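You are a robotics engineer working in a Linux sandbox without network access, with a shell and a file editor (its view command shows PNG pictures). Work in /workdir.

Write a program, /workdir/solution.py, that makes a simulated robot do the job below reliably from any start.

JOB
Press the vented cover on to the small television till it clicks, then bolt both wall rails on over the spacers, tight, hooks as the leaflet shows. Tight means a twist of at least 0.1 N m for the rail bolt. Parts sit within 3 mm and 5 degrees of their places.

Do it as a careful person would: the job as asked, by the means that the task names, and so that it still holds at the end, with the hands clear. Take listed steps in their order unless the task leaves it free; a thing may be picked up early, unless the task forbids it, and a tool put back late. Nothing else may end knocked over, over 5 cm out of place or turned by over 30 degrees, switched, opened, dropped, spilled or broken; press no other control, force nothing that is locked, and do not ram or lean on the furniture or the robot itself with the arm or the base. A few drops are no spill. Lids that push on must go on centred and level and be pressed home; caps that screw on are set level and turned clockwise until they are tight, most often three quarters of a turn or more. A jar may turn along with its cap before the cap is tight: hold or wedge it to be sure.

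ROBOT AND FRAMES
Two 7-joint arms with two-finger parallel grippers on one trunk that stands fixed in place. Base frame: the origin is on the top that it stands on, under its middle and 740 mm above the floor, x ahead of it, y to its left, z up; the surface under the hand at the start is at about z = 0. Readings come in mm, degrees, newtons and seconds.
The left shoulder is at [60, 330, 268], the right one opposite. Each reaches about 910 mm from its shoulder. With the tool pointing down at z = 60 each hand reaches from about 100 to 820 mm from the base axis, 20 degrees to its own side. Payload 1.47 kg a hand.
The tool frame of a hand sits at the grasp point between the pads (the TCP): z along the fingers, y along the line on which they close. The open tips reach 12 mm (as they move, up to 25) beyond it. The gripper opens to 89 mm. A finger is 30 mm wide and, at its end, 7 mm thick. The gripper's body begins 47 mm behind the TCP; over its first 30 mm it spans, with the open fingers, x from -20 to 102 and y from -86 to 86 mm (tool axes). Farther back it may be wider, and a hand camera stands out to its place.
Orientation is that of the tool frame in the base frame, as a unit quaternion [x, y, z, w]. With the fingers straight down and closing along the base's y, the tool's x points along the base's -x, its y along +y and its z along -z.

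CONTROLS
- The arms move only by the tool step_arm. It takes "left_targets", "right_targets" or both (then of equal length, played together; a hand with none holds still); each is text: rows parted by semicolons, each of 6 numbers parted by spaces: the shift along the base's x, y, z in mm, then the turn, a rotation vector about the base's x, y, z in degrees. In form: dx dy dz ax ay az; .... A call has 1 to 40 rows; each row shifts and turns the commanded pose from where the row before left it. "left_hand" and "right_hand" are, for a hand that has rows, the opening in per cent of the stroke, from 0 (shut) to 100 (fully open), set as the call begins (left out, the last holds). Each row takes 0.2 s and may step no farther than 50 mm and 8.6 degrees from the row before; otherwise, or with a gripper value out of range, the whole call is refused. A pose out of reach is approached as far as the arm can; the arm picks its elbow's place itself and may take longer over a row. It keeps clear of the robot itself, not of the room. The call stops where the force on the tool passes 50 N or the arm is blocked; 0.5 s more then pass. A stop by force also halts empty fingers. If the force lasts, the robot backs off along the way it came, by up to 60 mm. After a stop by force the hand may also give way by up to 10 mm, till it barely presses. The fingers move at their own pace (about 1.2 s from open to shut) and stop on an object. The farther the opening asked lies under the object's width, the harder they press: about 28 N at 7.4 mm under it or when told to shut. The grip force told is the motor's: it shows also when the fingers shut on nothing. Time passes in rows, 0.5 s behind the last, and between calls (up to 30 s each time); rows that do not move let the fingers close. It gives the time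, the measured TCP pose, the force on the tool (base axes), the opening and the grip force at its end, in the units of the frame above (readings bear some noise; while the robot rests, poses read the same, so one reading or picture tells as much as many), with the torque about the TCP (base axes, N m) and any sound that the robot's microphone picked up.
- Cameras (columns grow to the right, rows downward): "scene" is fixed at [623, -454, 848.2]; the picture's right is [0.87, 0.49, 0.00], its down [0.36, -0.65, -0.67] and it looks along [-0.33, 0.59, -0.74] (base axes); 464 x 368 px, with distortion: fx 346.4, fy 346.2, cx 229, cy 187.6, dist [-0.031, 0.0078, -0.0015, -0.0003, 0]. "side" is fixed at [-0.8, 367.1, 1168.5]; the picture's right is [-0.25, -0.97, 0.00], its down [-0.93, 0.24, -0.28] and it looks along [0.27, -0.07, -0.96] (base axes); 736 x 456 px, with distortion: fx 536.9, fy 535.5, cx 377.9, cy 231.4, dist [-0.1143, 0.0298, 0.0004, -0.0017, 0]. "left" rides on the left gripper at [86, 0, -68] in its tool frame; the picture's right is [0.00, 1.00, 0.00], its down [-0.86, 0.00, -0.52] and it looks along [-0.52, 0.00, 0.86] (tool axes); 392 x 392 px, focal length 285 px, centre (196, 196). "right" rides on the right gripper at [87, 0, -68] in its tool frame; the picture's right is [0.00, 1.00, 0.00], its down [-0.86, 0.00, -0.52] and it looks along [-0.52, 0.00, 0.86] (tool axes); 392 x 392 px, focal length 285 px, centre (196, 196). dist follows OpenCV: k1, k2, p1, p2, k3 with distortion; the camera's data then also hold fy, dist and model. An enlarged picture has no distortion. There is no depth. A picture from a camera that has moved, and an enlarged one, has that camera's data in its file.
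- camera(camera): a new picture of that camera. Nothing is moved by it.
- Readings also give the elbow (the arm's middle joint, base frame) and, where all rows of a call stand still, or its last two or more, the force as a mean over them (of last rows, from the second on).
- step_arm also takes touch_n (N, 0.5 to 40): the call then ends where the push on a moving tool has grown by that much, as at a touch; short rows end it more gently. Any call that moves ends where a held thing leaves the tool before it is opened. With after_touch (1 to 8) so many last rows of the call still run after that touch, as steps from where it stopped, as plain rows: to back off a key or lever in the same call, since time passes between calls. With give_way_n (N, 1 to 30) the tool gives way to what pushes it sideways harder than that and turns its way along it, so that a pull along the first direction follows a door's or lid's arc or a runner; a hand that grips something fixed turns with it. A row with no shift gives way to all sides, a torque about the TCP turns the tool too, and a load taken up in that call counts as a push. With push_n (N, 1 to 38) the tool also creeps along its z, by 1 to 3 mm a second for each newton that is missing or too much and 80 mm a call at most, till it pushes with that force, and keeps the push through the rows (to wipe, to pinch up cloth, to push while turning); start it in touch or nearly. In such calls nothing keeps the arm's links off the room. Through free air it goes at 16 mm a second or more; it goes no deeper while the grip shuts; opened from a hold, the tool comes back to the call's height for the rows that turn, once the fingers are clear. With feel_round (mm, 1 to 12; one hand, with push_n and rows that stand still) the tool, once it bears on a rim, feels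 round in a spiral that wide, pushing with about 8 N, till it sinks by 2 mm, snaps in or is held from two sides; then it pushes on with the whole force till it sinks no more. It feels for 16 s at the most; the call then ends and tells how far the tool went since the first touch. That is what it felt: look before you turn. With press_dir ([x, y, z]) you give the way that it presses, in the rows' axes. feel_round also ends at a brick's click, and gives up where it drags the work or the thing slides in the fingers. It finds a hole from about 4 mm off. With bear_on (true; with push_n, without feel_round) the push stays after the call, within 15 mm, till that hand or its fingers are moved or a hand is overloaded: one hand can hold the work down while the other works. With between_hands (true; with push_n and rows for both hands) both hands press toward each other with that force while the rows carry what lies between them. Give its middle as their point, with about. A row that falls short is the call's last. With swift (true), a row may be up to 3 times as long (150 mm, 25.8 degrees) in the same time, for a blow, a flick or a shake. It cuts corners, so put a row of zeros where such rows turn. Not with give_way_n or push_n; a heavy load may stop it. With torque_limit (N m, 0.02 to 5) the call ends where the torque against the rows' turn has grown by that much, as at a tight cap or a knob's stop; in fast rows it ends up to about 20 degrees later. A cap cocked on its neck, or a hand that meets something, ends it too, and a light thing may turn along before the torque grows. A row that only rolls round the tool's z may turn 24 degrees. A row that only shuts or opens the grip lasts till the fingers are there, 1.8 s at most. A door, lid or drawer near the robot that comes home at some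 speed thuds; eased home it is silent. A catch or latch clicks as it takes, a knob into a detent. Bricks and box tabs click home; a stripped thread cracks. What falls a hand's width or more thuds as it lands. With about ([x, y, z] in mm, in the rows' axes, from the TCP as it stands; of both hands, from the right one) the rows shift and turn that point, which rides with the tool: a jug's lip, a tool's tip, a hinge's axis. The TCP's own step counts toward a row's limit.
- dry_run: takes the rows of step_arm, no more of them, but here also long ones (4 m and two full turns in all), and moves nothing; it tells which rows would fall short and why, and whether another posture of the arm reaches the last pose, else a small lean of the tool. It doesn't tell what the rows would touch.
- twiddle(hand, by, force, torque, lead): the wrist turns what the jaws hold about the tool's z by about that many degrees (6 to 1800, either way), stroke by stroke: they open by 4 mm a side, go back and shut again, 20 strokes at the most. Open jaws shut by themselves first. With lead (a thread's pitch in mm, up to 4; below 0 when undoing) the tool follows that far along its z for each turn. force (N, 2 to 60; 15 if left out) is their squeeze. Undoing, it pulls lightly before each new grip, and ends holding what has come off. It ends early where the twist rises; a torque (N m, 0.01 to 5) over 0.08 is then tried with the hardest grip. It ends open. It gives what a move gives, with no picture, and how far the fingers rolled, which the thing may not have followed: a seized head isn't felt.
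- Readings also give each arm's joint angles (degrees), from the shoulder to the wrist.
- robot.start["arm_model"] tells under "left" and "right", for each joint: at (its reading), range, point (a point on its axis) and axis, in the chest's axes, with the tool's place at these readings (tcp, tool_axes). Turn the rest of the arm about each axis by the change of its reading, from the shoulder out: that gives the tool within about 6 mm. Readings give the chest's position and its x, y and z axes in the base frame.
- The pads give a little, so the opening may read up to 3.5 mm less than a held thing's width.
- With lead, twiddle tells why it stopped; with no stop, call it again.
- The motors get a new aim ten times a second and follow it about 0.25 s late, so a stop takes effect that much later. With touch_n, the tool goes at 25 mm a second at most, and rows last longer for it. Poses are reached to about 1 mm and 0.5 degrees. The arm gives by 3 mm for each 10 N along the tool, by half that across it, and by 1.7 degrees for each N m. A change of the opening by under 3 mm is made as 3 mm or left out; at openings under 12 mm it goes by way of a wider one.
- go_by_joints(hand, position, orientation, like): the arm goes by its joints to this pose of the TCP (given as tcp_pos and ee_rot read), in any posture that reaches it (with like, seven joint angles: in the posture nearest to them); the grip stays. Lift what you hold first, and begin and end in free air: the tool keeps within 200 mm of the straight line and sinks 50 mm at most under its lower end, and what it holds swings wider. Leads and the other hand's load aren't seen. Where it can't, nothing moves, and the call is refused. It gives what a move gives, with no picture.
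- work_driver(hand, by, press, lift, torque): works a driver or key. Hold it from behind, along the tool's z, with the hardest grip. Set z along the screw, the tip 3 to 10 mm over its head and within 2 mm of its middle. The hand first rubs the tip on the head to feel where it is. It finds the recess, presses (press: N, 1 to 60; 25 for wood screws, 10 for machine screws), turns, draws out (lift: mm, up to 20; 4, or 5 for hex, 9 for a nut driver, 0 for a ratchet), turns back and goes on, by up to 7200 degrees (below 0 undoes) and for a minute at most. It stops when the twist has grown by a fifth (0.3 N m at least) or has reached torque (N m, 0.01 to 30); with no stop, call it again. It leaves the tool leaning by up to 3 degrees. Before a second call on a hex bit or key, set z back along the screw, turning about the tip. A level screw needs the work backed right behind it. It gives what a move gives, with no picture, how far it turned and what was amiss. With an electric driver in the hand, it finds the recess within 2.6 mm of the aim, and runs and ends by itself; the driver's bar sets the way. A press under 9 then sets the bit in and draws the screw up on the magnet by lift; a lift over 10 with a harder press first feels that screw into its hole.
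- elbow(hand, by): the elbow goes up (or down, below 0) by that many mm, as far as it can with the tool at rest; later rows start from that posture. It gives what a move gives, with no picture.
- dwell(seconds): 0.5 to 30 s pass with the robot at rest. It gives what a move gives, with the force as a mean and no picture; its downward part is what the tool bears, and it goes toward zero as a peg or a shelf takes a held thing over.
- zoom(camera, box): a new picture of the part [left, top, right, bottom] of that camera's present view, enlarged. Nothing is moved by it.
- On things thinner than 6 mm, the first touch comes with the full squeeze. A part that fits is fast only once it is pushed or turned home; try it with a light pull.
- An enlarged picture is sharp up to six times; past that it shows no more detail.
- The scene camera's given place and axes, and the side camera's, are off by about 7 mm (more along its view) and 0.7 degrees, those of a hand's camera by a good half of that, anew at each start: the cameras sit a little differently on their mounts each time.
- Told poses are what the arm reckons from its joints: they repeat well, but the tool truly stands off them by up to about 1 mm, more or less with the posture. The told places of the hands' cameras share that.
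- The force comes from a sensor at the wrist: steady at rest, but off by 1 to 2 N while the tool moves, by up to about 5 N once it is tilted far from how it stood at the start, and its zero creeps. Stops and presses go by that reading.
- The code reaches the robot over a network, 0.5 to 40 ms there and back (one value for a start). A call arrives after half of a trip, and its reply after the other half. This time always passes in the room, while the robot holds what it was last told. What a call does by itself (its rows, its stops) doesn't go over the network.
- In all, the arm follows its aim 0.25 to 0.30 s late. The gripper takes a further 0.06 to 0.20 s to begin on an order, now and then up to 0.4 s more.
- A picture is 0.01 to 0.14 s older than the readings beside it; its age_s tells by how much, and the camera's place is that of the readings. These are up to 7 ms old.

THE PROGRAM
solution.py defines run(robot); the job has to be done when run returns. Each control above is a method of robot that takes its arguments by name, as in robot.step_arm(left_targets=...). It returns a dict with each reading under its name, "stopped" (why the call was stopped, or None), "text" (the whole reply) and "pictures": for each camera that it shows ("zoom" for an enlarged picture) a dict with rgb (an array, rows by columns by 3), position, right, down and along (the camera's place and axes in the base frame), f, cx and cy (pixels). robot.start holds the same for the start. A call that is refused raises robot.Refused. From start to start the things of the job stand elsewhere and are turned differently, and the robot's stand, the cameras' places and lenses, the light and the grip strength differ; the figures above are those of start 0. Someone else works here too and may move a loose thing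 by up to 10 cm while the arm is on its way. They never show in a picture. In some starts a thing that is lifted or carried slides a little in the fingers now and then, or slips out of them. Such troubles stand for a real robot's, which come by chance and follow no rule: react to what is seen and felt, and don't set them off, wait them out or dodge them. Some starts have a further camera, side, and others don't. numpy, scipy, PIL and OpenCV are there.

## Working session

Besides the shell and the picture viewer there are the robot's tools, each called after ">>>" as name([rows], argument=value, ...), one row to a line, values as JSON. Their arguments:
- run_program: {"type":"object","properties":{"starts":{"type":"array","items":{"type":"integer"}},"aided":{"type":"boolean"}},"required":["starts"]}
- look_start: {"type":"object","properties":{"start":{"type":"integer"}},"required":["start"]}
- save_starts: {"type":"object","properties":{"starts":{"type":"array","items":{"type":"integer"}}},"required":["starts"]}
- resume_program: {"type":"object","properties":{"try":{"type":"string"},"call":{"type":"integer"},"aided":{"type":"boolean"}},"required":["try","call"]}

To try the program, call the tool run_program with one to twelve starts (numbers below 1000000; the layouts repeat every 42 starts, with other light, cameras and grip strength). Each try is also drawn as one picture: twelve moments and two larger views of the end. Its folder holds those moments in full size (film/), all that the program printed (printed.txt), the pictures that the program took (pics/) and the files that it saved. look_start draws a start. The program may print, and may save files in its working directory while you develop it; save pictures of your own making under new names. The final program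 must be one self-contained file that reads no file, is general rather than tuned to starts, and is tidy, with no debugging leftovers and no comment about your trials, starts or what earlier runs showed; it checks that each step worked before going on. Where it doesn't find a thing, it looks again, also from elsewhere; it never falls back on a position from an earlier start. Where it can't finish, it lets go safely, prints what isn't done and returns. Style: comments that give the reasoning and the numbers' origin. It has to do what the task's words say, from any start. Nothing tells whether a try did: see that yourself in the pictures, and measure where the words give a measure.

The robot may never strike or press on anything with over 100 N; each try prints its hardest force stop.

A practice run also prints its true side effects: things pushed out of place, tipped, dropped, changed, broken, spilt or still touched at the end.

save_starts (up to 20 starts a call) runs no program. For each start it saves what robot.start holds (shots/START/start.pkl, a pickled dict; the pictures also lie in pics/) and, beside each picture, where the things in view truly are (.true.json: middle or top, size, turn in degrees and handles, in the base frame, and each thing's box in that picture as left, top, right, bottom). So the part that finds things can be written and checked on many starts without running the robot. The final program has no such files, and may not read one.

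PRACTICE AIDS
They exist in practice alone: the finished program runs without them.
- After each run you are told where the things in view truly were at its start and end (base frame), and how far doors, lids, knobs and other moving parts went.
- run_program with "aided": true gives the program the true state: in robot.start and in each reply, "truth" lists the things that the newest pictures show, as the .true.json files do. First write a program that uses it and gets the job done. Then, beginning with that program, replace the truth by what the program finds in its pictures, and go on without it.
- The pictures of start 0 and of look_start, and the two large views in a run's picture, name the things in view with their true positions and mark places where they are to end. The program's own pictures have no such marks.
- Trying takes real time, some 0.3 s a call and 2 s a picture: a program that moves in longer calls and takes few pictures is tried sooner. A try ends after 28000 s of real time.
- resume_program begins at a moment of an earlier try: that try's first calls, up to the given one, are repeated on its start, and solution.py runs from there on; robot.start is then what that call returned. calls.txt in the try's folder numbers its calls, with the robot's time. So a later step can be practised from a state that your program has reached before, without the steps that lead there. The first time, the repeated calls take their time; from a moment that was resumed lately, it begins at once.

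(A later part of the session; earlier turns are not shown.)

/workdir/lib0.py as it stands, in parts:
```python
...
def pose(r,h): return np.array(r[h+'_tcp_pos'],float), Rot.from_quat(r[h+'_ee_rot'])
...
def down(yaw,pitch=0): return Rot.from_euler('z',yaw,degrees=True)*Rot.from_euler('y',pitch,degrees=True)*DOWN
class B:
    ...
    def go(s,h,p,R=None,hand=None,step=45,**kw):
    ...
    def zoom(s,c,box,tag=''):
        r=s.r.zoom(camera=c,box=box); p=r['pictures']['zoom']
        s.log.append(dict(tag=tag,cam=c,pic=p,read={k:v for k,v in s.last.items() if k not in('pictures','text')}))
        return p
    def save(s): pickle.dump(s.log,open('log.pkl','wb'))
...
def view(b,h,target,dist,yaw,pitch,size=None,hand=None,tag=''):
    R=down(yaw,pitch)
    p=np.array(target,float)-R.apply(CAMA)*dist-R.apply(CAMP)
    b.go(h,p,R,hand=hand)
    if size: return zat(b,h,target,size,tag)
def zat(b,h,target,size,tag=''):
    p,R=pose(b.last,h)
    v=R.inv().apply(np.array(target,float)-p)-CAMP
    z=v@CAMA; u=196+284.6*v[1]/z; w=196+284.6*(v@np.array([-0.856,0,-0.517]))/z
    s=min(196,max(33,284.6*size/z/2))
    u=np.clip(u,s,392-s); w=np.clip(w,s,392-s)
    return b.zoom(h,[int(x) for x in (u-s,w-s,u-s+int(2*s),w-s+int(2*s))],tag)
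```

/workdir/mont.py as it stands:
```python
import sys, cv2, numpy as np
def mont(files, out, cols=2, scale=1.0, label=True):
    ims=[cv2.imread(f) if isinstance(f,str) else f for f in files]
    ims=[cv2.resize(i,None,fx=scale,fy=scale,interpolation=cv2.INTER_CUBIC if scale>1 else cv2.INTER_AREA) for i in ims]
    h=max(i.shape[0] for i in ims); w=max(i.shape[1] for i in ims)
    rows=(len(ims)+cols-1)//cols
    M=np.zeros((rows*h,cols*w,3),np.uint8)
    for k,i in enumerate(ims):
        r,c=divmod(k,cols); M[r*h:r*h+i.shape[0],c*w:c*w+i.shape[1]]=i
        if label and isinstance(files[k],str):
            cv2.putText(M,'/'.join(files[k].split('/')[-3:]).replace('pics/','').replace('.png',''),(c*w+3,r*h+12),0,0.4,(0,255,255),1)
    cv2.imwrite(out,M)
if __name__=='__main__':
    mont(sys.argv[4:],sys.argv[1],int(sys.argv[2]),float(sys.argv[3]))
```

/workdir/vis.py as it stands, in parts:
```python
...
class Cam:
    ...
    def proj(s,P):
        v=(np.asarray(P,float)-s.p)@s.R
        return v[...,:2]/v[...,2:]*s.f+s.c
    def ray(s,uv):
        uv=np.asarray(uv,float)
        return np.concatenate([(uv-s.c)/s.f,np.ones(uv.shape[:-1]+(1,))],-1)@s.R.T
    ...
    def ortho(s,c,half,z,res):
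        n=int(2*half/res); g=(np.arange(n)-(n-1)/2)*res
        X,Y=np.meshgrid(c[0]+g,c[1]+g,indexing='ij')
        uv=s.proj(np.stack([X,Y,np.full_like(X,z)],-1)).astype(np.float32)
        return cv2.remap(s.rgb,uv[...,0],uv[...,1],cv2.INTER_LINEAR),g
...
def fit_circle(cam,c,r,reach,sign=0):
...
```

```bash
cd /workdir; cat > /tmp/a.py <<'E'
import pickle,sys,json
sys.path.insert(0,'/workdir')
from vis import *
CL=np.array([-1.62,-2.35,4.48,-0.27,0.28,0.42])
def load(n,corr=CL,run='005_start0'):
    p=json.load(open(f'runs/{run}/pics/{n}.json')); p['rgb']=cv2.imread(f'runs/{run}/pics/{n}.png')[...,::-1].copy(); return Cam(p,corr)
def tri(obs):
    A=np.zeros((3,3));b=np.zeros(3)
    for c,uv in obs:
        d=c.ray(uv);d/=np.linalg.norm(d);M=np.eye(3)-np.outer(d,d);A+=M;b+=M@c.p
    P=np.linalg.solve(A,b); return P,[np.linalg.norm(c.proj(P)-uv).round(1) for c,uv in obs]
a,b,c=load('034_zoom'),load('036_zoom'),load('039_zoom')
H=[]
for name,o in dict(h1=[(92,122),(79,133),(132,267)],h2=[(271,96),(285,104),(82,136)],h3=[(120,301),(130,264),(291,250)],h4=[(297,274),(288,247),(288,108)],
   c1=[(22,77),None,(104,301)],c2=[(330,34),(369,29),(0,78)],c3=[(65,362),(93,297),(337,284)],c4=[(367,319),(345,271),(360,25)],
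   b1=[(151,127),(149,157),(131,249)],b2=[(217,119),(221,149),(119,209)],b3=[(170,259),(173,252),(257,235)],b4=[(238,250),(236,246),(252,190)]).items():
    P,r=tri([(k,np.array(u,float)) for k,u in zip((a,b,c),o) if u]); print(name,P.round(1),r); H.append(P)
H=np.array(H); c0=H[:4].mean(0); ex=(H[0]+H[1]-H[2]-H[3]); ex/=np.linalg.norm(ex); ey=np.cross([0,0,1],ex)
print(c0,np.degrees(np.arctan2(ex[1],ex[0])))
print(np.c_[(H-c0)@ex,(H-c0)@ey,H[:,2]].round(1))
for h in H[:4]:
    f=fit_circle(a,h,8.5,2,1); print(f)
s=load('042_zoom'); print(fit_circle(s,[447.5,501,14],8,2.5,-1),fit_circle(s,[447.5,501,14],3.3,1.5,1))
L=[e for e in pickle.load(open('runs/007_start0/log.pkl','rb')) if e['tag']=='tv']
ims=[]
for e in L[:2]:
    im,g=Cam(e['pic'],CL).ortho([350,210],100,42,0.25); im=(im.astype(float)*1.8).clip(0,255).astype(np.uint8)
    for t in range(0,801,40): im[t:t+1,:10]=255; im[:10,t:t+1]=255
    ims.append(im[...,::-1])
cv2.imwrite('v/a.png',np.hstack(ims))
E
python3 /tmp/a.py
```

```text
h1 [266.5 502.1  23.6] [np.float64(0.8), np.float64(0.7), np.float64(1.1)]
h2 [252.1 600.8  22.9] [np.float64(0.4), np.float64(0.8), np.float64(1.2)]
h3 [365.5 517.   23.5] [np.float64(1.2), np.float64(0.4), np.float64(1.4)]
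h4 [351.1 615.3  23.3] [np.float64(1.6), np.float64(0.3), np.float64(1.5)]
c1 [242.2 463.2  21.9] [np.float64(2.4), np.float64(1.9)]
c2 [218.7 632.1  21.8] [np.float64(3.8), np.float64(3.4), np.float64(6.9)]
c3 [398.5 487.6  25.9] [np.float64(1.6), np.float64(2.5), np.float64(3.2)]
c4 [375.6 654.6  23.7] [np.float64(1.8), np.float64(2.0), np.float64(2.1)]
b1 [271.1 536.2  38.4] [np.float64(0.4), np.float64(2.2), np.float64(1.6)]
b2 [267.4 569.6  39.8] [np.float64(1.1), np.float64(4.7), np.float64(4.9)]
b3 [340.4 545.3  36.9] [np.float64(1.3), np.float64(1.6), np.float64(2.8)]
b4 [334.9 580.5  38.9] [np.float64(0.7), np.float64(3.3), np.float64(4.0)]
[308.8207766  558.79575307  23.35629681] -171.5559599460705
[[ 50.2  49.8  23.6]
 [ 49.9 -49.8  22.9]
 [-49.9  49.7  23.5]
 [-50.1 -49.7  23.3]
 [ 79.9  84.8  21.9]
 [ 78.3 -85.8  21.8]
 [-78.2  83.5  25.9]
 [-80.1 -85.   23.7]
 [ 40.6  16.8  38.4]
 [ 39.4 -16.8  39.8]
 [-29.3  18.   36.9]
 [-29.  -17.7  38.9]]
(array([266.38545957, 503.02808201,  23.61537824]), np.float64(7.288490356641238), np.float64(0.15033231158901206))
(array([252.04935331, 600.62763635,  22.94318456]), np.float64(7.2895117028264895), np.float64(0.16372765524164157))
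(array([364.91104593, 516.71482077,  23.54800768]), np.float64(8.1048783391994), np.float64(0.10822957773535391))
(array([349.77718613, 614.77440705,  23.31861675]), np.float64(7.334124176807781), np.float64(0.199308104765354))
(array([447.57357885, 501.61073013,  14.        ]), np.float64(8.090199612841646), np.float64(0.0086809550032374)) (array([447.40708807, 501.40297469,  14.        ]), np.float64(3.1371469062470885), np.float64(0.027924474292908563))
```

View /workdir/v/a.png

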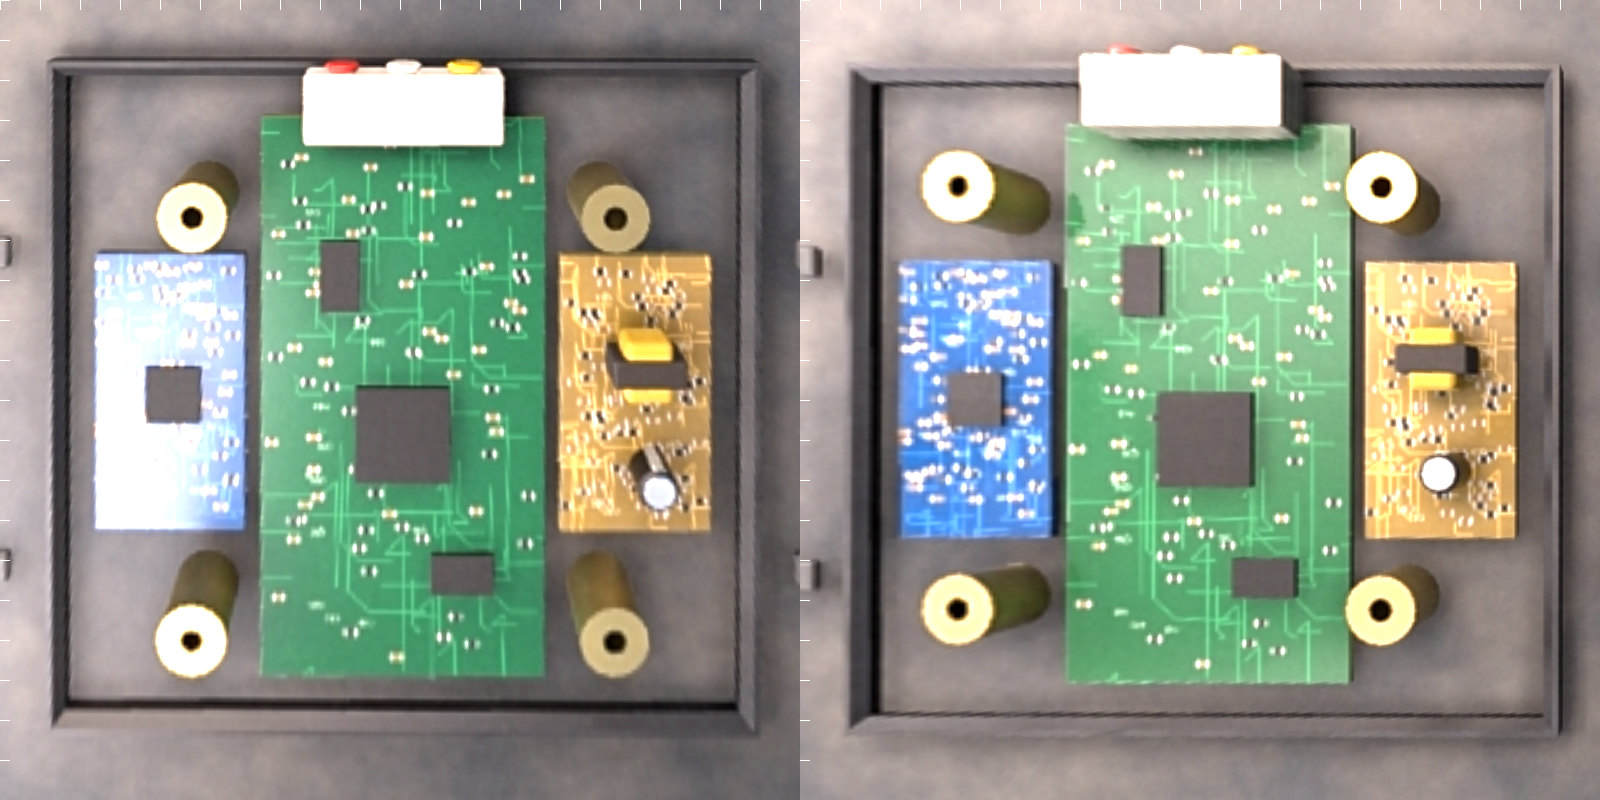

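```bash
cd /workdir; cat >> lib0.py <<'E'
def fine(b,h,p,R=None,tol=0.25,n=8):
    p=np.array(p,float)
    if R is None: R=b.cmd[h][1]
    b.go(h,p,R)
    errs=[]
    for i in range(n):
        q,Q=pose(b.last,h); e=p-q; errs.append(e.round(1).tolist())
        if np.linalg.norm(e[:2])<tol: break
        c,C=b.cmd[h]
        b.last=b.r.step_arm(**{h+'_targets':'%.3f %.3f %.3f 0 0 0;0 0 0 0 0 0'%tuple(e*0.8)}); b.cmd[h]=(c+e*0.8,C)
    print('  fine',errs)
def rel(b,h,d,n=1,**kw):
    d=np.array(list(d)+[0]*(6-len(d)),float)
    b.last=b.r.step_arm(**{h+'_targets':';'.join([' '.join('%.3f'%v for v in d/n)]*n)},**kw)
    c,C=b.cmd[h]; b.cmd[h]=(c+d[:3],Rot.from_rotvec(np.radians(d[3:]))*C)
    if b.last['stopped'] or 'push_n' in kw: b.cmd[h]=pose(b.last,h)
    r=b.last
    extra=[l for l in r['text'].split('\n') if not l.startswith(('left_','right_','chest','time','left j','right j'))]
    print('rel',d[:3],kw,'t',r['time'],r[h+'_tcp_pos'],r[h+'_ee_rot'],'F',r[h+'_ft_force'],'T',r[h+'_wrist_torque'],'w',r[h+'_opening'],r[h+'_finger_force'],r['stopped'],extra)
    return r
def grip(b,h,mm):
    return rel(b,h,[0,0,0],**{h+'_hand':float(np.clip(mm/0.888,0,100))})
def truth(b,cam,name):
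    r=b.r.camera(camera=cam)
    o=[(t['centre'],t.get('yaw'),t.get('tilt')) for t in r['truth'] if t['name']==name]; print('truth',name,o); return o
E
cat lib0.py > solution.py; cat >> solution.py <<'E'
def run(robot):
    b=B(robot); h='left'
    b.go('right',[380,-200,330],down(0))
    C=np.array([309,559,0.]); a=-171.6
    b.go(h,[309,559,120],down(a+180),hand=70)
    fine(b,h,[309,559,49.5])
    b.zoom(h,[0,0,392,392],'pre')
    grip(b,h,0)
    b.zoom(h,[0,0,392,392],'grip')
    b.go(h,[309,559,140])
    b.zoom(h,[0,0,392,392],'lift')
    b.go(h,[370,420,140],down(-80))
    b.go(h,[350,210,140],down(-179.9))
    fine(b,h,[350,210,110])
    b.zoom(h,[0,0,392,392],'over')
    truth(b,'left','vented cover')
    rel(b,h,[0,0,-35],10,touch_n=3)
    b.zoom(h,[0,0,392,392],'touch')
    truth(b,'left','vented cover')
    rel(b,h,[0,0,0],5,push_n=10)
    rel(b,h,[0,0,0],10,push_n=20)
    rel(b,h,[0,0,0],10,push_n=30)
    truth(b,'left','vented cover')
    b.zoom(h,[0,0,392,392],'pressed')
    grip(b,h,60)
    b.go(h,[350,210,150])
    view(b,h,[350,210,58],240,-180,20,200,tag='done')
    zat(b,h,[400,260,58],50,'hole')
    truth(b,'left','vented cover')
    b.save()
E
```

```text
(no output)
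```

>>> run_program(starts=[0], aided=true)

```text
start 0: the program ran to its end; ended at 47 s after 43 calls; force stops 0; side effects: none; picture: runs/008_start0/film.png
truly, at the start (base frame, mm): rail spacer middle [448.0, 501.0, 7.0], turned 147.0 degrees; rail spacer middle [109.0, 399.0, 7.0], turned 117.0 degrees; rail spacer middle [419.0, 715.0, 7.0], turned -97.0 degrees; rail spacer middle [370.0, 727.0, 7.0], turned -1.0 degrees; short wall rail middle [330.0, -80.0, 13.0], turned -88.0 degrees; short wall rail middle [283.0, -153.0, 13.0], turned -103.0 degrees; vented cover middle [309.0, 559.0, 19.0], turned 98.0 degrees; rail bolt middle [227.0, -310.0, 13.0], turned 180.0 degrees; rail bolt middle [169.0, 4.0, 13.0], turned 62.0 degrees; rail bolt middle [477.0, -190.0, 13.0], turned 119.0 degrees; rail bolt middle [152.0, -133.0, 13.0], turned 131.0 degrees; electric cross screwdriver middle [620.0, -105.0, 159.0], turned -119.0 degrees; small television middle [357.0, 210.0, 33.0], turned -90.0 degrees; cross screwdriver middle [544.0, 583.0, 15.0], turned -82.0 degrees; leaflet middle [631.0, 210.0, 133.0], turned -90.0 degrees; tool block middle [621.0, -106.0, 35.0], turned -119.0 degrees
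truly, at the end (base frame, mm): rail spacer middle [448.0, 501.0, 7.0], turned 147.0 degrees; rail spacer middle [109.0, 399.0, 7.0], turned 117.0 degrees; rail spacer middle [419.0, 715.0, 7.0], turned -97.0 degrees; rail spacer middle [370.0, 727.0, 7.0], turned -1.0 degrees; short wall rail middle [330.0, -80.0, 13.0], turned -88.0 degrees; short wall rail middle [283.0, -153.0, 13.0], turned -103.0 degrees; vented cover middle [350.0, 210.0, 56.0], turned -90.0 degrees; rail bolt middle [227.0, -310.0, 13.0], turned 180.0 degrees; rail bolt middle [169.0, 4.0, 13.0], turned 62.0 degrees; rail bolt middle [477.0, -190.0, 13.0], turned 119.0 degrees; rail bolt middle [152.0, -133.0, 13.0], turned 131.0 degrees; small television middle [357.0, 210.0, 33.0], turned -90.0 degrees; electric cross screwdriver middle [620.0, -105.0, 159.0], turned -119.0 degrees; leaflet middle [631.0, 210.0, 133.0], turned -90.0 degrees; way bar (green end pushed in: it drives in; red: o middle [616.0, -103.0, 108.0], slid to 5.0 (shut -5.0, open 5.0); electric cross screwdriver shaft middle [620.0, -105.0, 55.0], turned to 0.0 degrees (shut 0.0, open 360.0)
truly, parts that move: way bar (green end pushed in: it drives in; red: o slides from -5 (shut) to 5 (open) mm: 5 at the start, 5 to 5 on the way, 5 at the end; electric cross screwdriver shaft turns from 0 (shut) to 360 (open) degrees: 0 at the start, 0 to 0 on the way, 0 at the end
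0.0, -0.2] 62.1
  fine [[0.4, 0.6, -0.3], [-0.7, -0.1, 0.7], [0.8, -0.4, -0.4], [-0.7, 0.0, -0.1], [0.4, 0.3, -0.1], [0.3, 0.3, -0.1], [-0.6, -0.1, 0.0], [0.0, -1.0, -0.2]]
rel [0. 0. 0.] {'left_hand': 0.0} t 15.3 [308.4, 558.7, 49.3] [-0.074, 0.997, 0.0, 0.001] F [0.2, -0.4, 0.6] T [0.22, 0.08, -0.07] w 36.0 27.0 None []
go left [309 559 140] -> [308.7 559.  140. ] None [-49.5, -18.4, 6.9, 151.1, 3.0, 47.2, 143.5] [-0.1, -0.1, -1.3] 36.0
go left [370 420 140] -> [369.4 419.2 139.7] None [-23.5, -21.9, 7.5, 154.1, 3.8, 47.6, 80.8] [-0.1, 0.1, -1.2] 36.0
go left [350 210 140] -> [350.  209.2 139.9] None [11.3, -24.0, 11.6, 155.3, 6.2, 48.3, 18.0] [0.2, -0.1, -1.5] 36.0
go left [350. 210. 110.] -> [350.5 208.9 109.6] None [11.1, -19.5, 12.2, 157.6, 6.0, 41.5, 18.3] [-0.1, -0.1, -1.1] 36.0
  fine [[-0.5, 1.1, 0.4], [0.4, -0.1, 0.0], [0.3, 0.0, -0.1], [0.3, 0.0, -0.1], [0.3, 0.0, -0.1], [-1.5, 0.4, 0.2], [0.5, -0.3, 0.0], [0.4, -0.3, 0.1]]
truth vented cover [([350.0, 209.0, 78.0], -90.0, 0)]
rel [  0.   0. -35.] {'touch_n': 3} t 34.8 [350.6, 210.0, 92.7] [1.0, 0.002, 0.001, -0.001] F [0.0, -0.2, -1.1] T [0.03, 0.01, 0.0] w 36.0 27.2 stopped in row 7 (left hand): the force on the tool changed by as much as was asked; the commanded pose now lies on the row's line, as far along as the tool got ["stopped in row 7 (left hand): the force on the tool changed by as much as was asked; the commanded pose now lies on the row's line, as far along as the tool got"]
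truth vented cover [([351.0, 210.0, 60.0], -90.0, 0)]
rel [0. 0. 0.] {'push_n': 10} t 36.5 [350.5, 209.8, 89.5] [1.0, 0.001, -0.002, -0.001] F [-1.8, -0.4, 1.2] T [0.1, 0.09, 0.05] w 36.0 27.2 None []
rel [0. 0. 0.] {'push_n': 20} t 39.0 [350.5, 209.5, 89.3] [1.0, 0.001, -0.002, -0.002] F [-7.7, 2.6, 17.0] T [0.05, 0.28, 0.03] w 36.0 27.4 None []
rel [0. 0. 0.] {'push_n': 30} t 41.6 [350.0, 209.8, 88.3] [1.0, 0.001, -0.001, -0.002] F [-13.4, 4.9, 29.0] T [0.17, 0.35, -0.12] w 36.0 27.0 None ['heard: snap']
truth vented cover [([350.0, 210.0, 56.0], -90.0, 0)]
rel [0. 0. 0.] {'left_hand': 67.56756756756756} t 43.5 [350.0, 209.8, 88.3] [1.0, 0.001, -0.001, -0.002] F [0.0, -0.2, 0.0] T [0.02, 0.01, -0.01] w 60.3 0.1 None []
go left [350 210 150] -> [350.8 210.  138.6] None [11.2, -23.7, 11.4, 155.4, 6.4, 48.0, 17.5] [0.0, -0.3, -0.2] 60.3
go left [338.3 210.  200. ] -> [337.9 210.1 199.7] None [13.8, -49.8, 16.0, 166.3, 4.7, 44.4, 23.5] [-0.1, -0.2, -0.3] 60.3
truth vented cover [([350.0, 210.0, 56.0], -90.0, 0)]
```

```bash
cd /workdir; cat > showlog.py <<'E'
import pickle,sys,cv2,numpy as np
from mont import mont
L=pickle.load(open(sys.argv[1]+'/log.pkl','rb'))
ims=[]
for i,e in enumerate(L):
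    if len(sys.argv)>4 and not any(e['tag'].startswith(t) for t in sys.argv[4:]): continue
    im=e['pic']['rgb'][...,::-1].copy(); cv2.putText(im,f"{i} {e['tag']}",(3,14),0,0.5,(0,255,255),1); ims.append(im)
mont(ims,'v/a.png',int(sys.argv[2]),float(sys.argv[3]))
E
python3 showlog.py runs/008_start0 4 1
```

```text
(no output)
```

View /workdir/v/a.png

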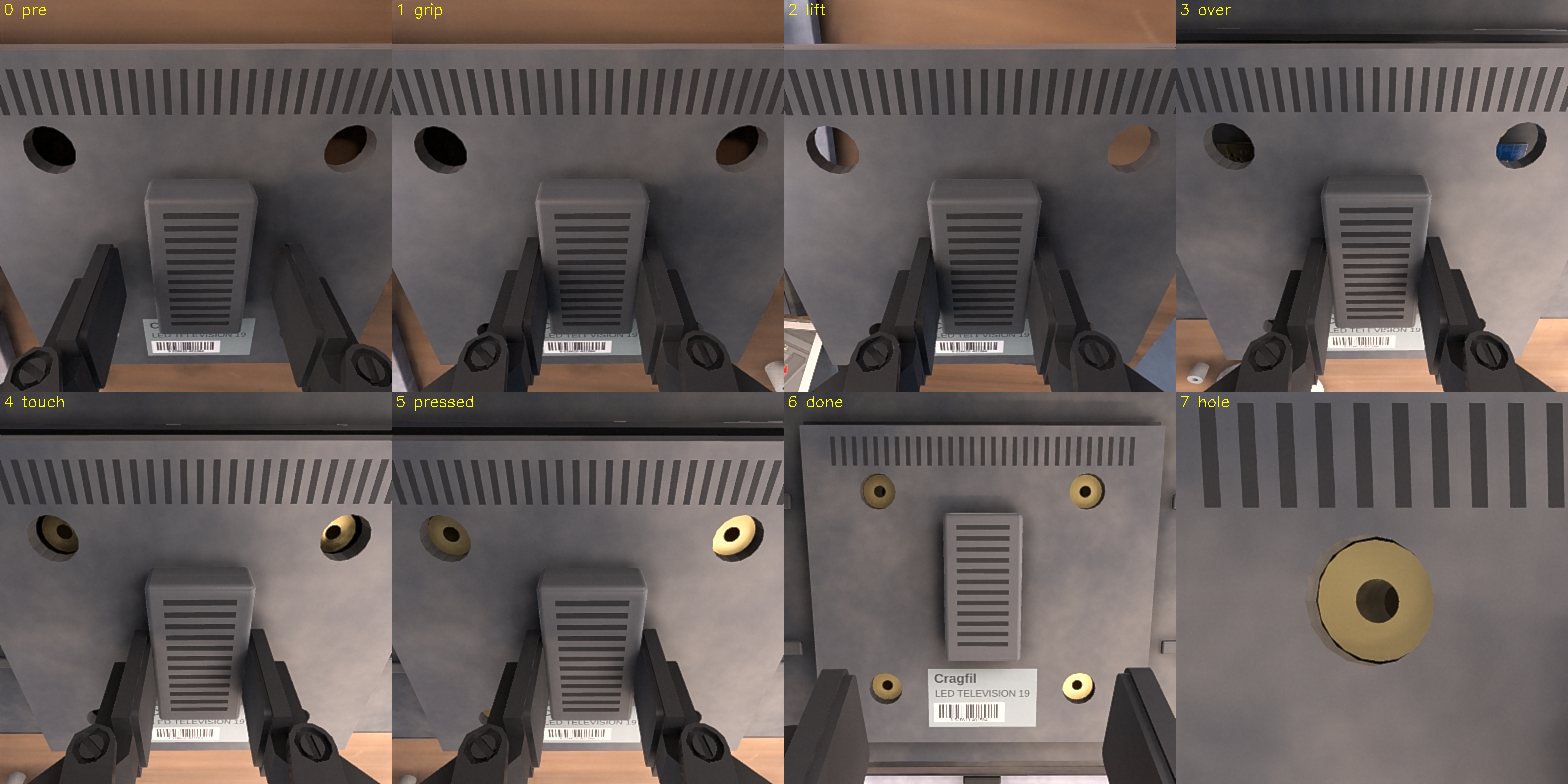

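```bash
cd /workdir; cat lib0.py > solution.py; cat >> solution.py <<'E'
def run(robot):
    b=B(robot); h='left'
    b.go(h,[400,400,150],down(-90))
    for (sx,sy),(tx,ty),off in zip([(447.6,501.3),(419,715),(370,727)],[(400,260),(400,160),(300,260)],[0,1.0,1.8]):
        b.go(h,[sx,sy,110],down(-90),hand=40)
        b.go(h,[sx,sy,31])
        b.zoom(h,[130,190,262,322],'pre')
        grip(b,h,0)
        b.zoom(h,[130,190,262,322],'grip')
        b.go(h,[sx,sy,130])
        b.go(h,[tx,ty,130])
        b.go(h,[tx+off,ty,105])
        b.zoom(h,[130,170,262,302],'over')
        truth(b,'left','rail spacer')
        rel(b,h,[0,0,-21],7,touch_n=3)
        b.zoom(h,[130,170,262,302],'touch')
        truth(b,'left','rail spacer')
        if b.last['left_tcp_pos'][2]>87.5:
            rel(b,h,[0,0,0],5,push_n=6)
            b.zoom(h,[130,170,262,302],'push')
        if b.last['left_tcp_pos'][2]>87.5:
            rel(b,h,[0,0,0],5,push_n=8,feel_round=4)
            b.zoom(h,[130,170,262,302],'feel')
        grip(b,h,28)
        rel(b,h,[0,0,40],2)
        b.cmd[h]=pose(b.last,h)
        zat(b,h,[tx,ty,62],40,'after')
        truth(b,'left','rail spacer')
    b.save()
E
```

```text
(no output)
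```

>>> resume_program(try="008_start0", call=43, aided=true)

```text
start 0: the program ran to its end; ended at 109 s after 58 calls; force stops 0; side effects: none; picture: runs/009_start0/film.png
truly, at the start (base frame, mm): rail spacer middle [448.0, 501.0, 7.0], turned 147.0 degrees; rail spacer middle [109.0, 399.0, 7.0], turned 117.0 degrees; rail spacer middle [419.0, 715.0, 7.0], turned -97.0 degrees; rail spacer middle [370.0, 727.0, 7.0], turned -1.0 degrees; short wall rail middle [330.0, -80.0, 13.0], turned -88.0 degrees; short wall rail middle [283.0, -153.0, 13.0], turned -103.0 degrees; vented cover middle [309.0, 559.0, 19.0], turned 98.0 degrees; rail bolt middle [227.0, -310.0, 13.0], turned 180.0 degrees; rail bolt middle [169.0, 4.0, 13.0], turned 62.0 degrees; rail bolt middle [477.0, -190.0, 13.0], turned 119.0 degrees; rail bolt middle [152.0, -133.0, 13.0], turned 131.0 degrees; electric cross screwdriver middle [620.0, -105.0, 159.0], turned -119.0 degrees; small television middle [357.0, 210.0, 33.0], turned -90.0 degrees; cross screwdriver middle [544.0, 583.0, 15.0], turned -82.0 degrees; leaflet middle [631.0, 210.0, 133.0], turned -90.0 degrees; tool block middle [621.0, -106.0, 35.0], turned -119.0 degrees
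truly, at the end (base frame, mm): rail spacer middle [400.0, 260.0, 62.0], turned 147.0 degrees; rail spacer middle [109.0, 399.0, 7.0], turned 117.0 degrees; rail spacer middle [400.0, 160.0, 62.0], turned -98.0 degrees; rail spacer middle [300.0, 260.0, 62.0], turned -1.0 degrees; short wall rail middle [330.0, -80.0, 13.0], turned -88.0 degrees; short wall rail middle [283.0, -153.0, 13.0], turned -103.0 degrees; vented cover middle [350.0, 210.0, 56.0], turned -90.0 degrees; rail bolt middle [227.0, -310.0, 13.0], turned 180.0 degrees; rail bolt middle [169.0, 4.0, 13.0], turned 62.0 degrees; rail bolt middle [477.0, -190.0, 13.0], turned 119.0 degrees; rail bolt middle [152.0, -133.0, 13.0], turned 131.0 degrees; small television middle [357.0, 210.0, 33.0], turned -90.0 degrees; electric cross screwdriver middle [620.0, -105.0, 159.0], turned -119.0 degrees; leaflet middle [631.0, 210.0, 133.0], turned -90.0 degrees; way bar (green end pushed in: it drives in; red: o middle [616.0, -103.0, 108.0], slid to 5.0 (shut -5.0, open 5.0); electric cross screwdriver shaft middle [620.0, -105.0, 55.0], turned to 0.0 degrees (shut 0.0, open 360.0)
truly, parts that move: way bar (green end pushed in: it drives in; red: o slides from -5 (shut) to 5 (open) mm: 5 at the start, 5 to 5 on the way, 5 at the end; electric cross screwdriver shaft turns from 0 (shut) to 360 (open) degrees: 0 at the start, 0 to 0 on the way, 0 at the end
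.3] 36.0
go left [370 727  31] -> [370.7 727.   30.8] None [-45.5, 24.4, -6.5, 120.6, 4.5, 35.3, 34.9] [0.0, -0.3, 0.0] 36.0
rel [0. 0. 0.] {'left_hand': 0.0} t 89.1 [370.7, 727.0, 30.8] [0.707, 0.707, -0.001, -0.001] F [0.1, -0.2, 0.0] T [0.02, 0.02, -0.01] w 15.9 27.6 None []
go left [370 727 130] -> [370.7 726.8 129.6] None [-44.0, 13.4, -8.3, 117.4, 2.4, 49.4, 36.3] [0.0, -0.2, -0.2] 15.9
go left [300 260 130] -> [300.1 259.4 129.2] None [-8.5, -42.0, 27.2, 166.3, 22.0, 54.6, 89.2] [0.0, -0.2, -0.2] 15.9
go left [301.8 260.  105. ] -> [302.2 259.6 104.8] None [-8.7, -37.2, 29.0, 168.2, 23.3, 48.0, 89.0] [-0.1, -0.3, -0.1] 15.9
truth rail spacer [([401.0, 260.0, 62.0], 147.0, 0), ([109.0, 399.0, 7.0], 117.0, 0), ([401.0, 159.0, 62.0], -98.0, 0), ([303.0, 259.0, 81.0], -1.0, 0)]
rel [  0.   0. -21.] {'touch_n': 3} t 96.9 [302.6, 259.9, 90.9] [0.707, 0.707, -0.001, -0.001] F [0.1, -0.2, 0.3] T [0.05, -0.01, 0.0] w 15.9 27.6 stopped in row 7 (left hand): the force on the tool changed by as much as was asked; the commanded pose now lies on the row's line, as far along as the tool got ["stopped in row 7 (left hand): the force on the tool changed by as much as was asked; the commanded pose now lies on the row's line, as far along as the tool got"]
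truth rail spacer [([401.0, 260.0, 62.0], 147.0, 0), ([109.0, 399.0, 7.0], 117.0, 0), ([401.0, 159.0, 62.0], -98.0, 0), ([303.0, 260.0, 67.0], -1.0, 0)]
rel [0. 0. 0.] {'push_n': 6} t 98.6 [303.3, 259.2, 90.9] [0.707, 0.707, 0.001, 0.001] F [-1.0, 0.2, 6.6] T [0.07, -0.03, 0.0] w 15.9 27.9 None []
rel [0. 0. 0.] {'push_n': 8, 'feel_round': 4} t 107.4 [299.4, 260.8, 86.4] [0.707, 0.707, -0.004, 0.001] F [-1.0, 0.1, 1.7] T [0.07, 0.02, 0.0] w 15.9 28.2 stopped in row 5 (left hand): it sank and bears again, or is held from two sides; the commanded pose is now the measured one ['the left tool went since the first touch: [-3.8, 1.4, -4.8]', 'stopped in row 5 (left hand): it sank and bears again, or is held from two sides; the commanded pose is now the measured one']
rel [0. 0. 0.] {'left_hand': 31.53153153153153} t 108.4 [299.9, 259.7, 86.1] [0.707, 0.707, -0.005, 0.0] F [-0.1, -0.2, -0.2] T [0.04, -0.01, 0.0] w 27.9 0.0 None []
rel [ 0.  0. 40.] {} t 109.4 [299.8, 260.5, 126.3] [0.707, 0.707, -0.004, 0.001] F [-0.2, -0.3, -0.3] T [0.04, -0.03, -0.01] w 27.9 0.1 None []
truth rail spacer [([400.0, 260.0, 62.0], 147.0, 0), ([109.0, 399.0, 7.0], 117.0, 0), ([400.0, 160.0, 62.0], -98.0, 0), ([300.0, 260.0, 62.0], -1.0, 0)]
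```

```bash
cd /workdir; grep -E "^rel|truth" runs/009_start0/printed.txt | cut -c1-230 | head -16; python3 showlog.py runs/009_start0 6 0.66
```

```text
rel [0. 0. 0.] {'left_hand': 0.0} t 54.2 [447.6, 501.0, 32.1] [0.707, 0.708, 0.0, 0.001] F [-0.1, -0.2, -0.2] T [0.04, -0.02, 0.0] w 15.6 27.6 None []
truth rail spacer [([401.0, 260.0, 81.0], 147.0, 0), ([109.0, 399.0, 7.0], 117.0, 0), ([419.0, 715.0, 7.0], -97.0, 0), ([370.0, 727.0, 7.0], -1.0, 0)]
rel [  0.   0. -21.] {'touch_n': 3} t 61.5 [400.5, 259.7, 86.7] [0.707, 0.708, 0.0, 0.0] F [-0.1, -0.3, 0.4] T [0.04, 0.02, -0.01] w 15.6 28.4 stopped in row 7 (left hand): the force on the tool changed by as much as was asked; th
truth rail spacer [([401.0, 260.0, 62.0], 147.0, 0), ([109.0, 399.0, 7.0], 117.0, 0), ([419.0, 715.0, 7.0], -97.0, 0), ([370.0, 727.0, 7.0], -1.0, 0)]
rel [0. 0. 0.] {'left_hand': 31.53153153153153} t 62.7 [400.5, 259.7, 86.7] [0.707, 0.708, 0.0, 0.0] F [0.1, -0.2, 0.0] T [0.02, 0.01, -0.01] w 27.6 0.1 None []
rel [ 0.  0. 40.] {} t 63.7 [400.5, 260.1, 126.9] [0.707, 0.708, 0.0, 0.001] F [0.1, -0.2, -0.4] T [0.03, 0.01, 0.0] w 27.6 0.0 None []
truth rail spacer [([401.0, 260.0, 62.0], 147.0, 0), ([109.0, 399.0, 7.0], 117.0, 0), ([419.0, 715.0, 7.0], -97.0, 0), ([370.0, 727.0, 7.0], -1.0, 0)]
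rel [0. 0. 0.] {'left_hand': 0.0} t 69.9 [418.9, 715.1, 31.7] [0.706, 0.708, 0.0, -0.002] F [0.0, -0.3, 0.1] T [0.04, 0.02, -0.01] w 15.9 27.9 None []
truth rail spacer [([401.0, 260.0, 62.0], 147.0, 0), ([109.0, 399.0, 7.0], 117.0, 0), ([401.0, 160.0, 81.0], -98.0, 0), ([370.0, 727.0, 7.0], -1.0, 0)]
rel [  0.   0. -21.] {'touch_n': 3} t 78.2 [400.6, 159.8, 90.6] [0.707, 0.707, 0.0, -0.004] F [-0.5, -0.2, 0.8] T [0.02, 0.04, 0.0] w 15.9 28.1 stopped in row 7 (left hand): the force on the tool changed by as much as was asked; t
truth rail spacer [([401.0, 260.0, 62.0], 147.0, 0), ([109.0, 399.0, 7.0], 117.0, 0), ([401.0, 159.0, 66.0], -98.0, 0), ([370.0, 727.0, 7.0], -1.0, 0)]
rel [0. 0. 0.] {'push_n': 6} t 79.9 [400.5, 159.8, 86.7] [0.707, 0.707, -0.001, -0.004] F [-3.4, 1.3, 8.4] T [0.05, 0.16, 0.0] w 15.9 28.4 None []
rel [0. 0. 0.] {'left_hand': 31.53153153153153} t 81.7 [400.3, 159.8, 86.7] [0.707, 0.708, 0.0, -0.004] F [0.0, -0.2, -0.1] T [0.03, 0.01, 0.01] w 27.9 0.0 None []
rel [ 0.  0. 40.] {} t 82.7 [400.5, 160.3, 124.6] [0.707, 0.708, 0.0, -0.002] F [0.1, -0.5, 0.2] T [0.06, 0.03, 0.0] w 27.9 0.1 None []
truth rail spacer [([401.0, 260.0, 62.0], 147.0, 0), ([109.0, 399.0, 7.0], 117.0, 0), ([401.0, 159.0, 62.0], -98.0, 0), ([370.0, 727.0, 7.0], -1.0, 0)]
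rel [0. 0. 0.] {'left_hand': 0.0} t 89.1 [370.7, 727.0, 30.8] [0.707, 0.707, -0.001, -0.001] F [0.1, -0.2, 0.0] T [0.02, 0.02, -0.01] w 15.9 27.6 None []
```

View /workdir/v/a.png

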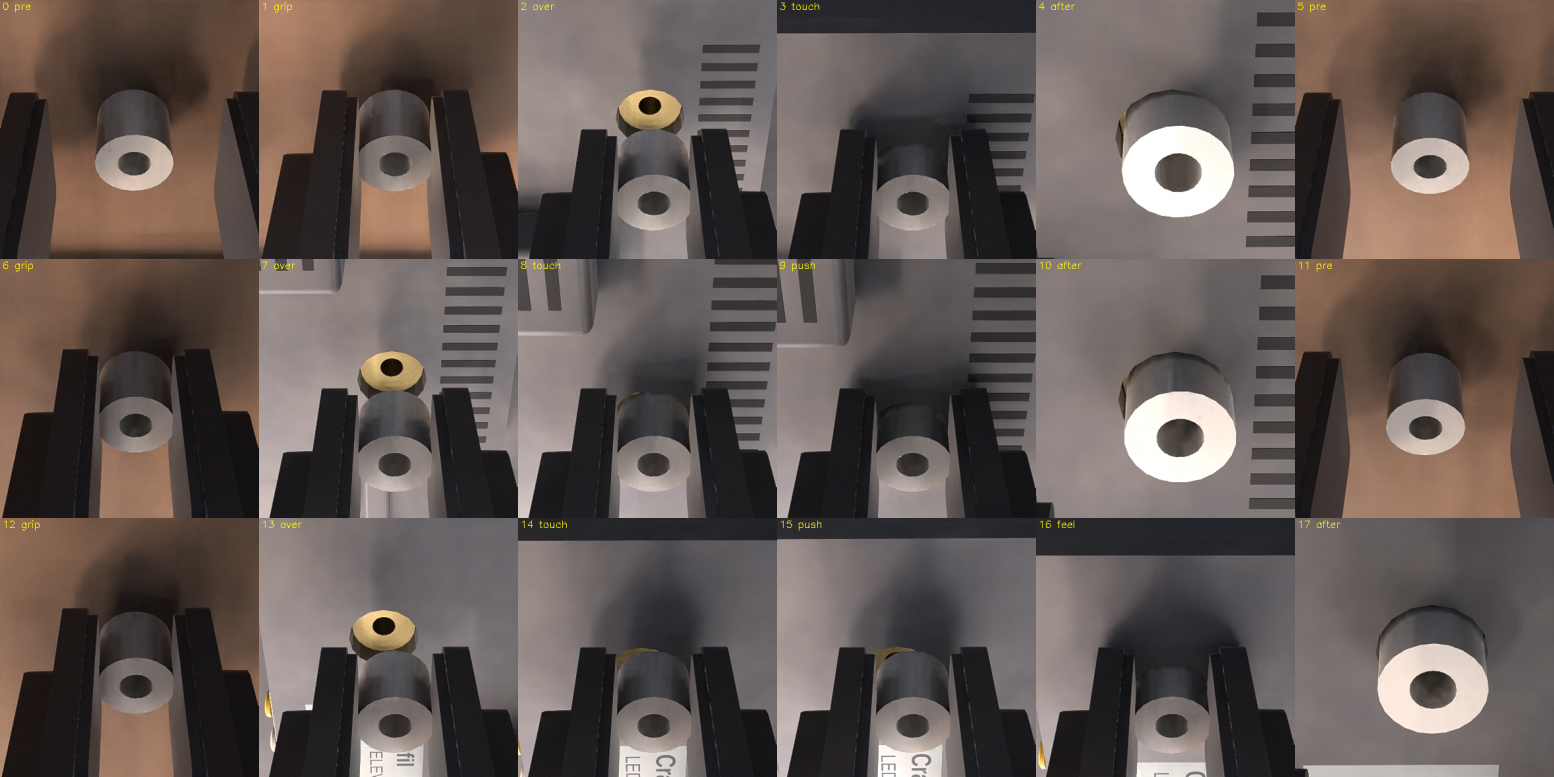

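```bash
cd /workdir; cat > /tmp/a.py <<'E'
import pickle,sys,json
sys.path.insert(0,'/workdir')
from vis import *
def load(n,corr=np.zeros(6),run='005_start0'):
    p=json.load(open(f'runs/{run}/pics/{n}.json')); p['rgb']=cv2.imread(f'runs/{run}/pics/{n}.png')[...,::-1].copy(); return Cam(p,corr)
def tri(obs):
    A=np.zeros((3,3));b=np.zeros(3)
    for c,uv in obs:
        d=c.ray(uv);d/=np.linalg.norm(d);M=np.eye(3)-np.outer(d,d);A+=M;b+=M@c.p
    P=np.linalg.solve(A,b); return P,[float(np.linalg.norm(c.proj(P)-uv).round(1)) for c,uv in obs]
c={n:load(f'{n:03d}_zoom') for n in(7,8,9,12,13,14,16,17)}
O=dict(s1a={8:(176,171),14:(108,157)},s1b={8:(216,170),14:(106,181)},s1c={8:(177,237),14:(43,163)},
 s2a={9:(175,166),13:(341,146)},s2c={9:(178,233),13:(277,151)},
 endfloorL={7:(165,26),14:(364,67),17:(91,188)},endtopL={7:(161,22),14:(386,108),17:(85,219)},endtopR={7:(220,20),14:(356,255),17:(308,208)},
 hookA={7:(172,351),13:(97,194),16:(174,358)},hookB={7:(231,349),13:(146,329),16:(241,356)},hookC={7:(231,390),13:(36,339),16:(240,384)})
for k,o in O.items():
    P,r=tri([(c[n],np.array(u,float)) for n,u in o.items()]); print(k,P.round(1),r)
im,g=c[7].ortho([330,-80],120,2,0.2)
im=(im.astype(float)*2).clip(0,255).astype(np.uint8)[:,450:750]
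im2,g=c[16].ortho([330,-80],120,2,0.2);im2=(im2.astype(float)*2).clip(0,255).astype(np.uint8)[:,450:750]
im=np.hstack([im,im2])
for t in range(0,1201,50): im[t:t+1,:20]=255
cv2.imwrite('v/a.png',np.ascontiguousarray(im.transpose(1,0,2)[...,::-1]))
E
python3 /tmp/a.py
```

```text
s1a [274.  -86.    1.5] [1.3, 1.3]
s1b [273.4 -78.9  -0.4] [1.1, 1.1]
s1c [285.8 -85.8   1.9] [1.4, 1.4]
s2a [373.7 -81.5   1.3] [0.6, 0.6]
s2c [385.5 -81.    1. ] [1.0, 1.0]
endfloorL [229.9 -99.5  -0.5] [2.4, 6.0, 6.3]
endtopL [ 231.  -100.1   11.2] [1.1, 5.8, 2.8]
endtopR [229.6 -66.6  10.9] [1.3, 5.7, 5.0]
hookA [410.3 -91.7  24. ] [1.5, 5.3, 3.5]
hookB [409.1 -61.3  24.8] [1.0, 1.6, 1.2]
hookC [429.3 -61.2  25.7] [1.1, 2.6, 1.3]
```

View /workdir/v/a.png

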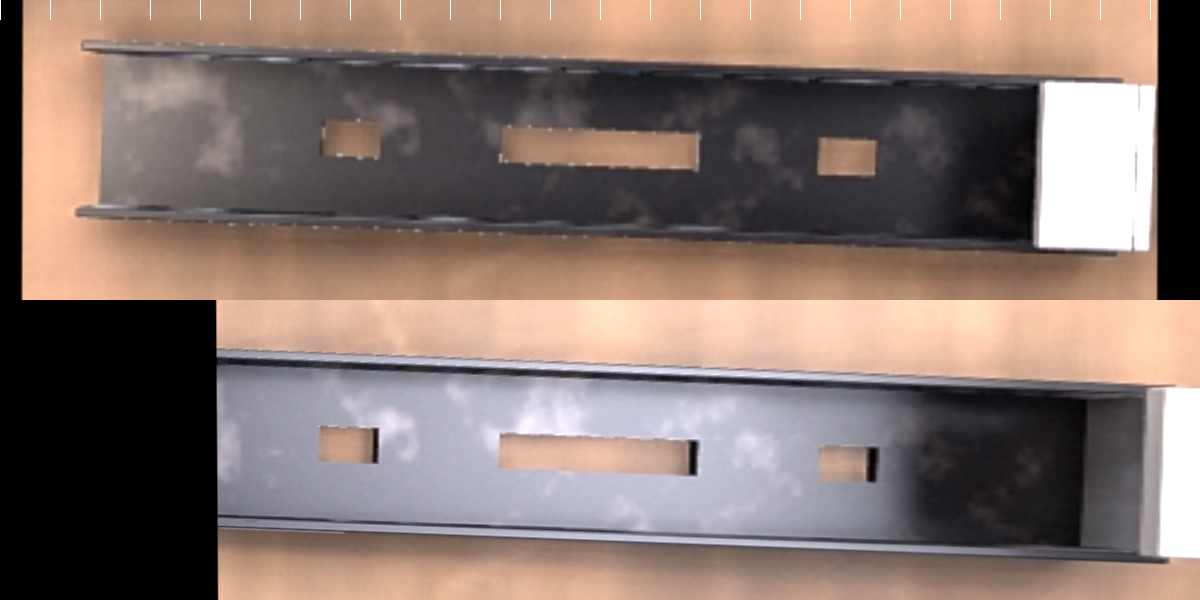

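```bash
cd /workdir
cat lib0.py > solution.py; cat >> solution.py <<'E'
def show(r):
    print('   ',[l for l in r['text'].split('\n') if not l.startswith(('left_','chest','right_elbow'))])
def run(robot):
    b=B(robot); h='right'
    b.go('left',[300,600,250],down(-90))
    b.go(h,[330,-80,130],down(2),hand=60)
    b.go(h,[330,-80,26.5])
    b.zoom(h,[0,0,392,392],'pre')
    grip(b,h,0)
    b.go(h,[330,-80,150])
    b.go(h,[350,260,150],down(0))
    b.go(h,[350,260,110])
    b.zoom(h,[0,0,392,392],'over')
    truth(b,h,'short wall rail')
    rel(b,h,[0,0,-18],6,touch_n=2)
    b.zoom(h,[0,0,392,392],'touch')
    grip(b,h,43)
    b.go(h,[350,260,150])
    b.zoom(h,[0,0,392,392],'rail')
    truth(b,h,'short wall rail')
    for (sx,sy),(tx,ty) in zip([(477,-190),(169,4)],[(400,260),(300,260)]):
        b.go(h,[sx,sy,150],down(0),hand=30)
        b.go(h,[sx,sy,46])
        b.zoom(h,[146,190,246,290],'pre')
        grip(b,h,0)
        b.zoom(h,[146,190,246,290],'grip')
        b.go(h,[sx,sy,160])
        b.go(h,[tx,ty,160])
        b.go(h,[tx,ty,130])
        b.zoom(h,[146,170,246,270],'over')
        truth(b,h,'rail bolt')
        rel(b,h,[0,0,-32],10,touch_n=2)
        b.zoom(h,[146,170,246,270],'touch')
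        if b.last['right_tcp_pos'][2]>103:
            rel(b,h,[0,0,0],5,push_n=4,feel_round=3)
            b.zoom(h,[146,170,246,270],'feel')
            rel(b,h,[0,0,-12],4,touch_n=2)
        truth(b,h,'rail bolt');truth(b,h,'short wall rail')
        grip(b,h,15)
        b.zoom(h,[146,170,246,270],'open')
        rel(b,h,[0,0,50],2)
        b.cmd[h]=pose(b.last,h)
        zat(b,h,[tx,ty,75],50,'after')
        truth(b,h,'rail bolt');truth(b,h,'short wall rail')
    b.go(h,[400,-100,300],down(-29),hand=80)
    b.go(h,[620,-105,300])
    b.go(h,[620,-105,186])
    b.zoom(h,[0,0,392,392],'pre')
    grip(b,h,0)
    b.go(h,[620,-105,300])
    b.zoom(h,[0,0,392,392],'drv')
    b.zoom(h,[160,100,232,172],'tip')
    b.go(h,[400,0,300],down(0))
    b.go(h,[300,260,300])
    b.go(h,[300,260,268])
    b.zoom(h,[160,100,232,172],'aim')
    truth(b,h,'electric cross screwdriver shaft')
    b.save()
E
```

```text
(no output)
```

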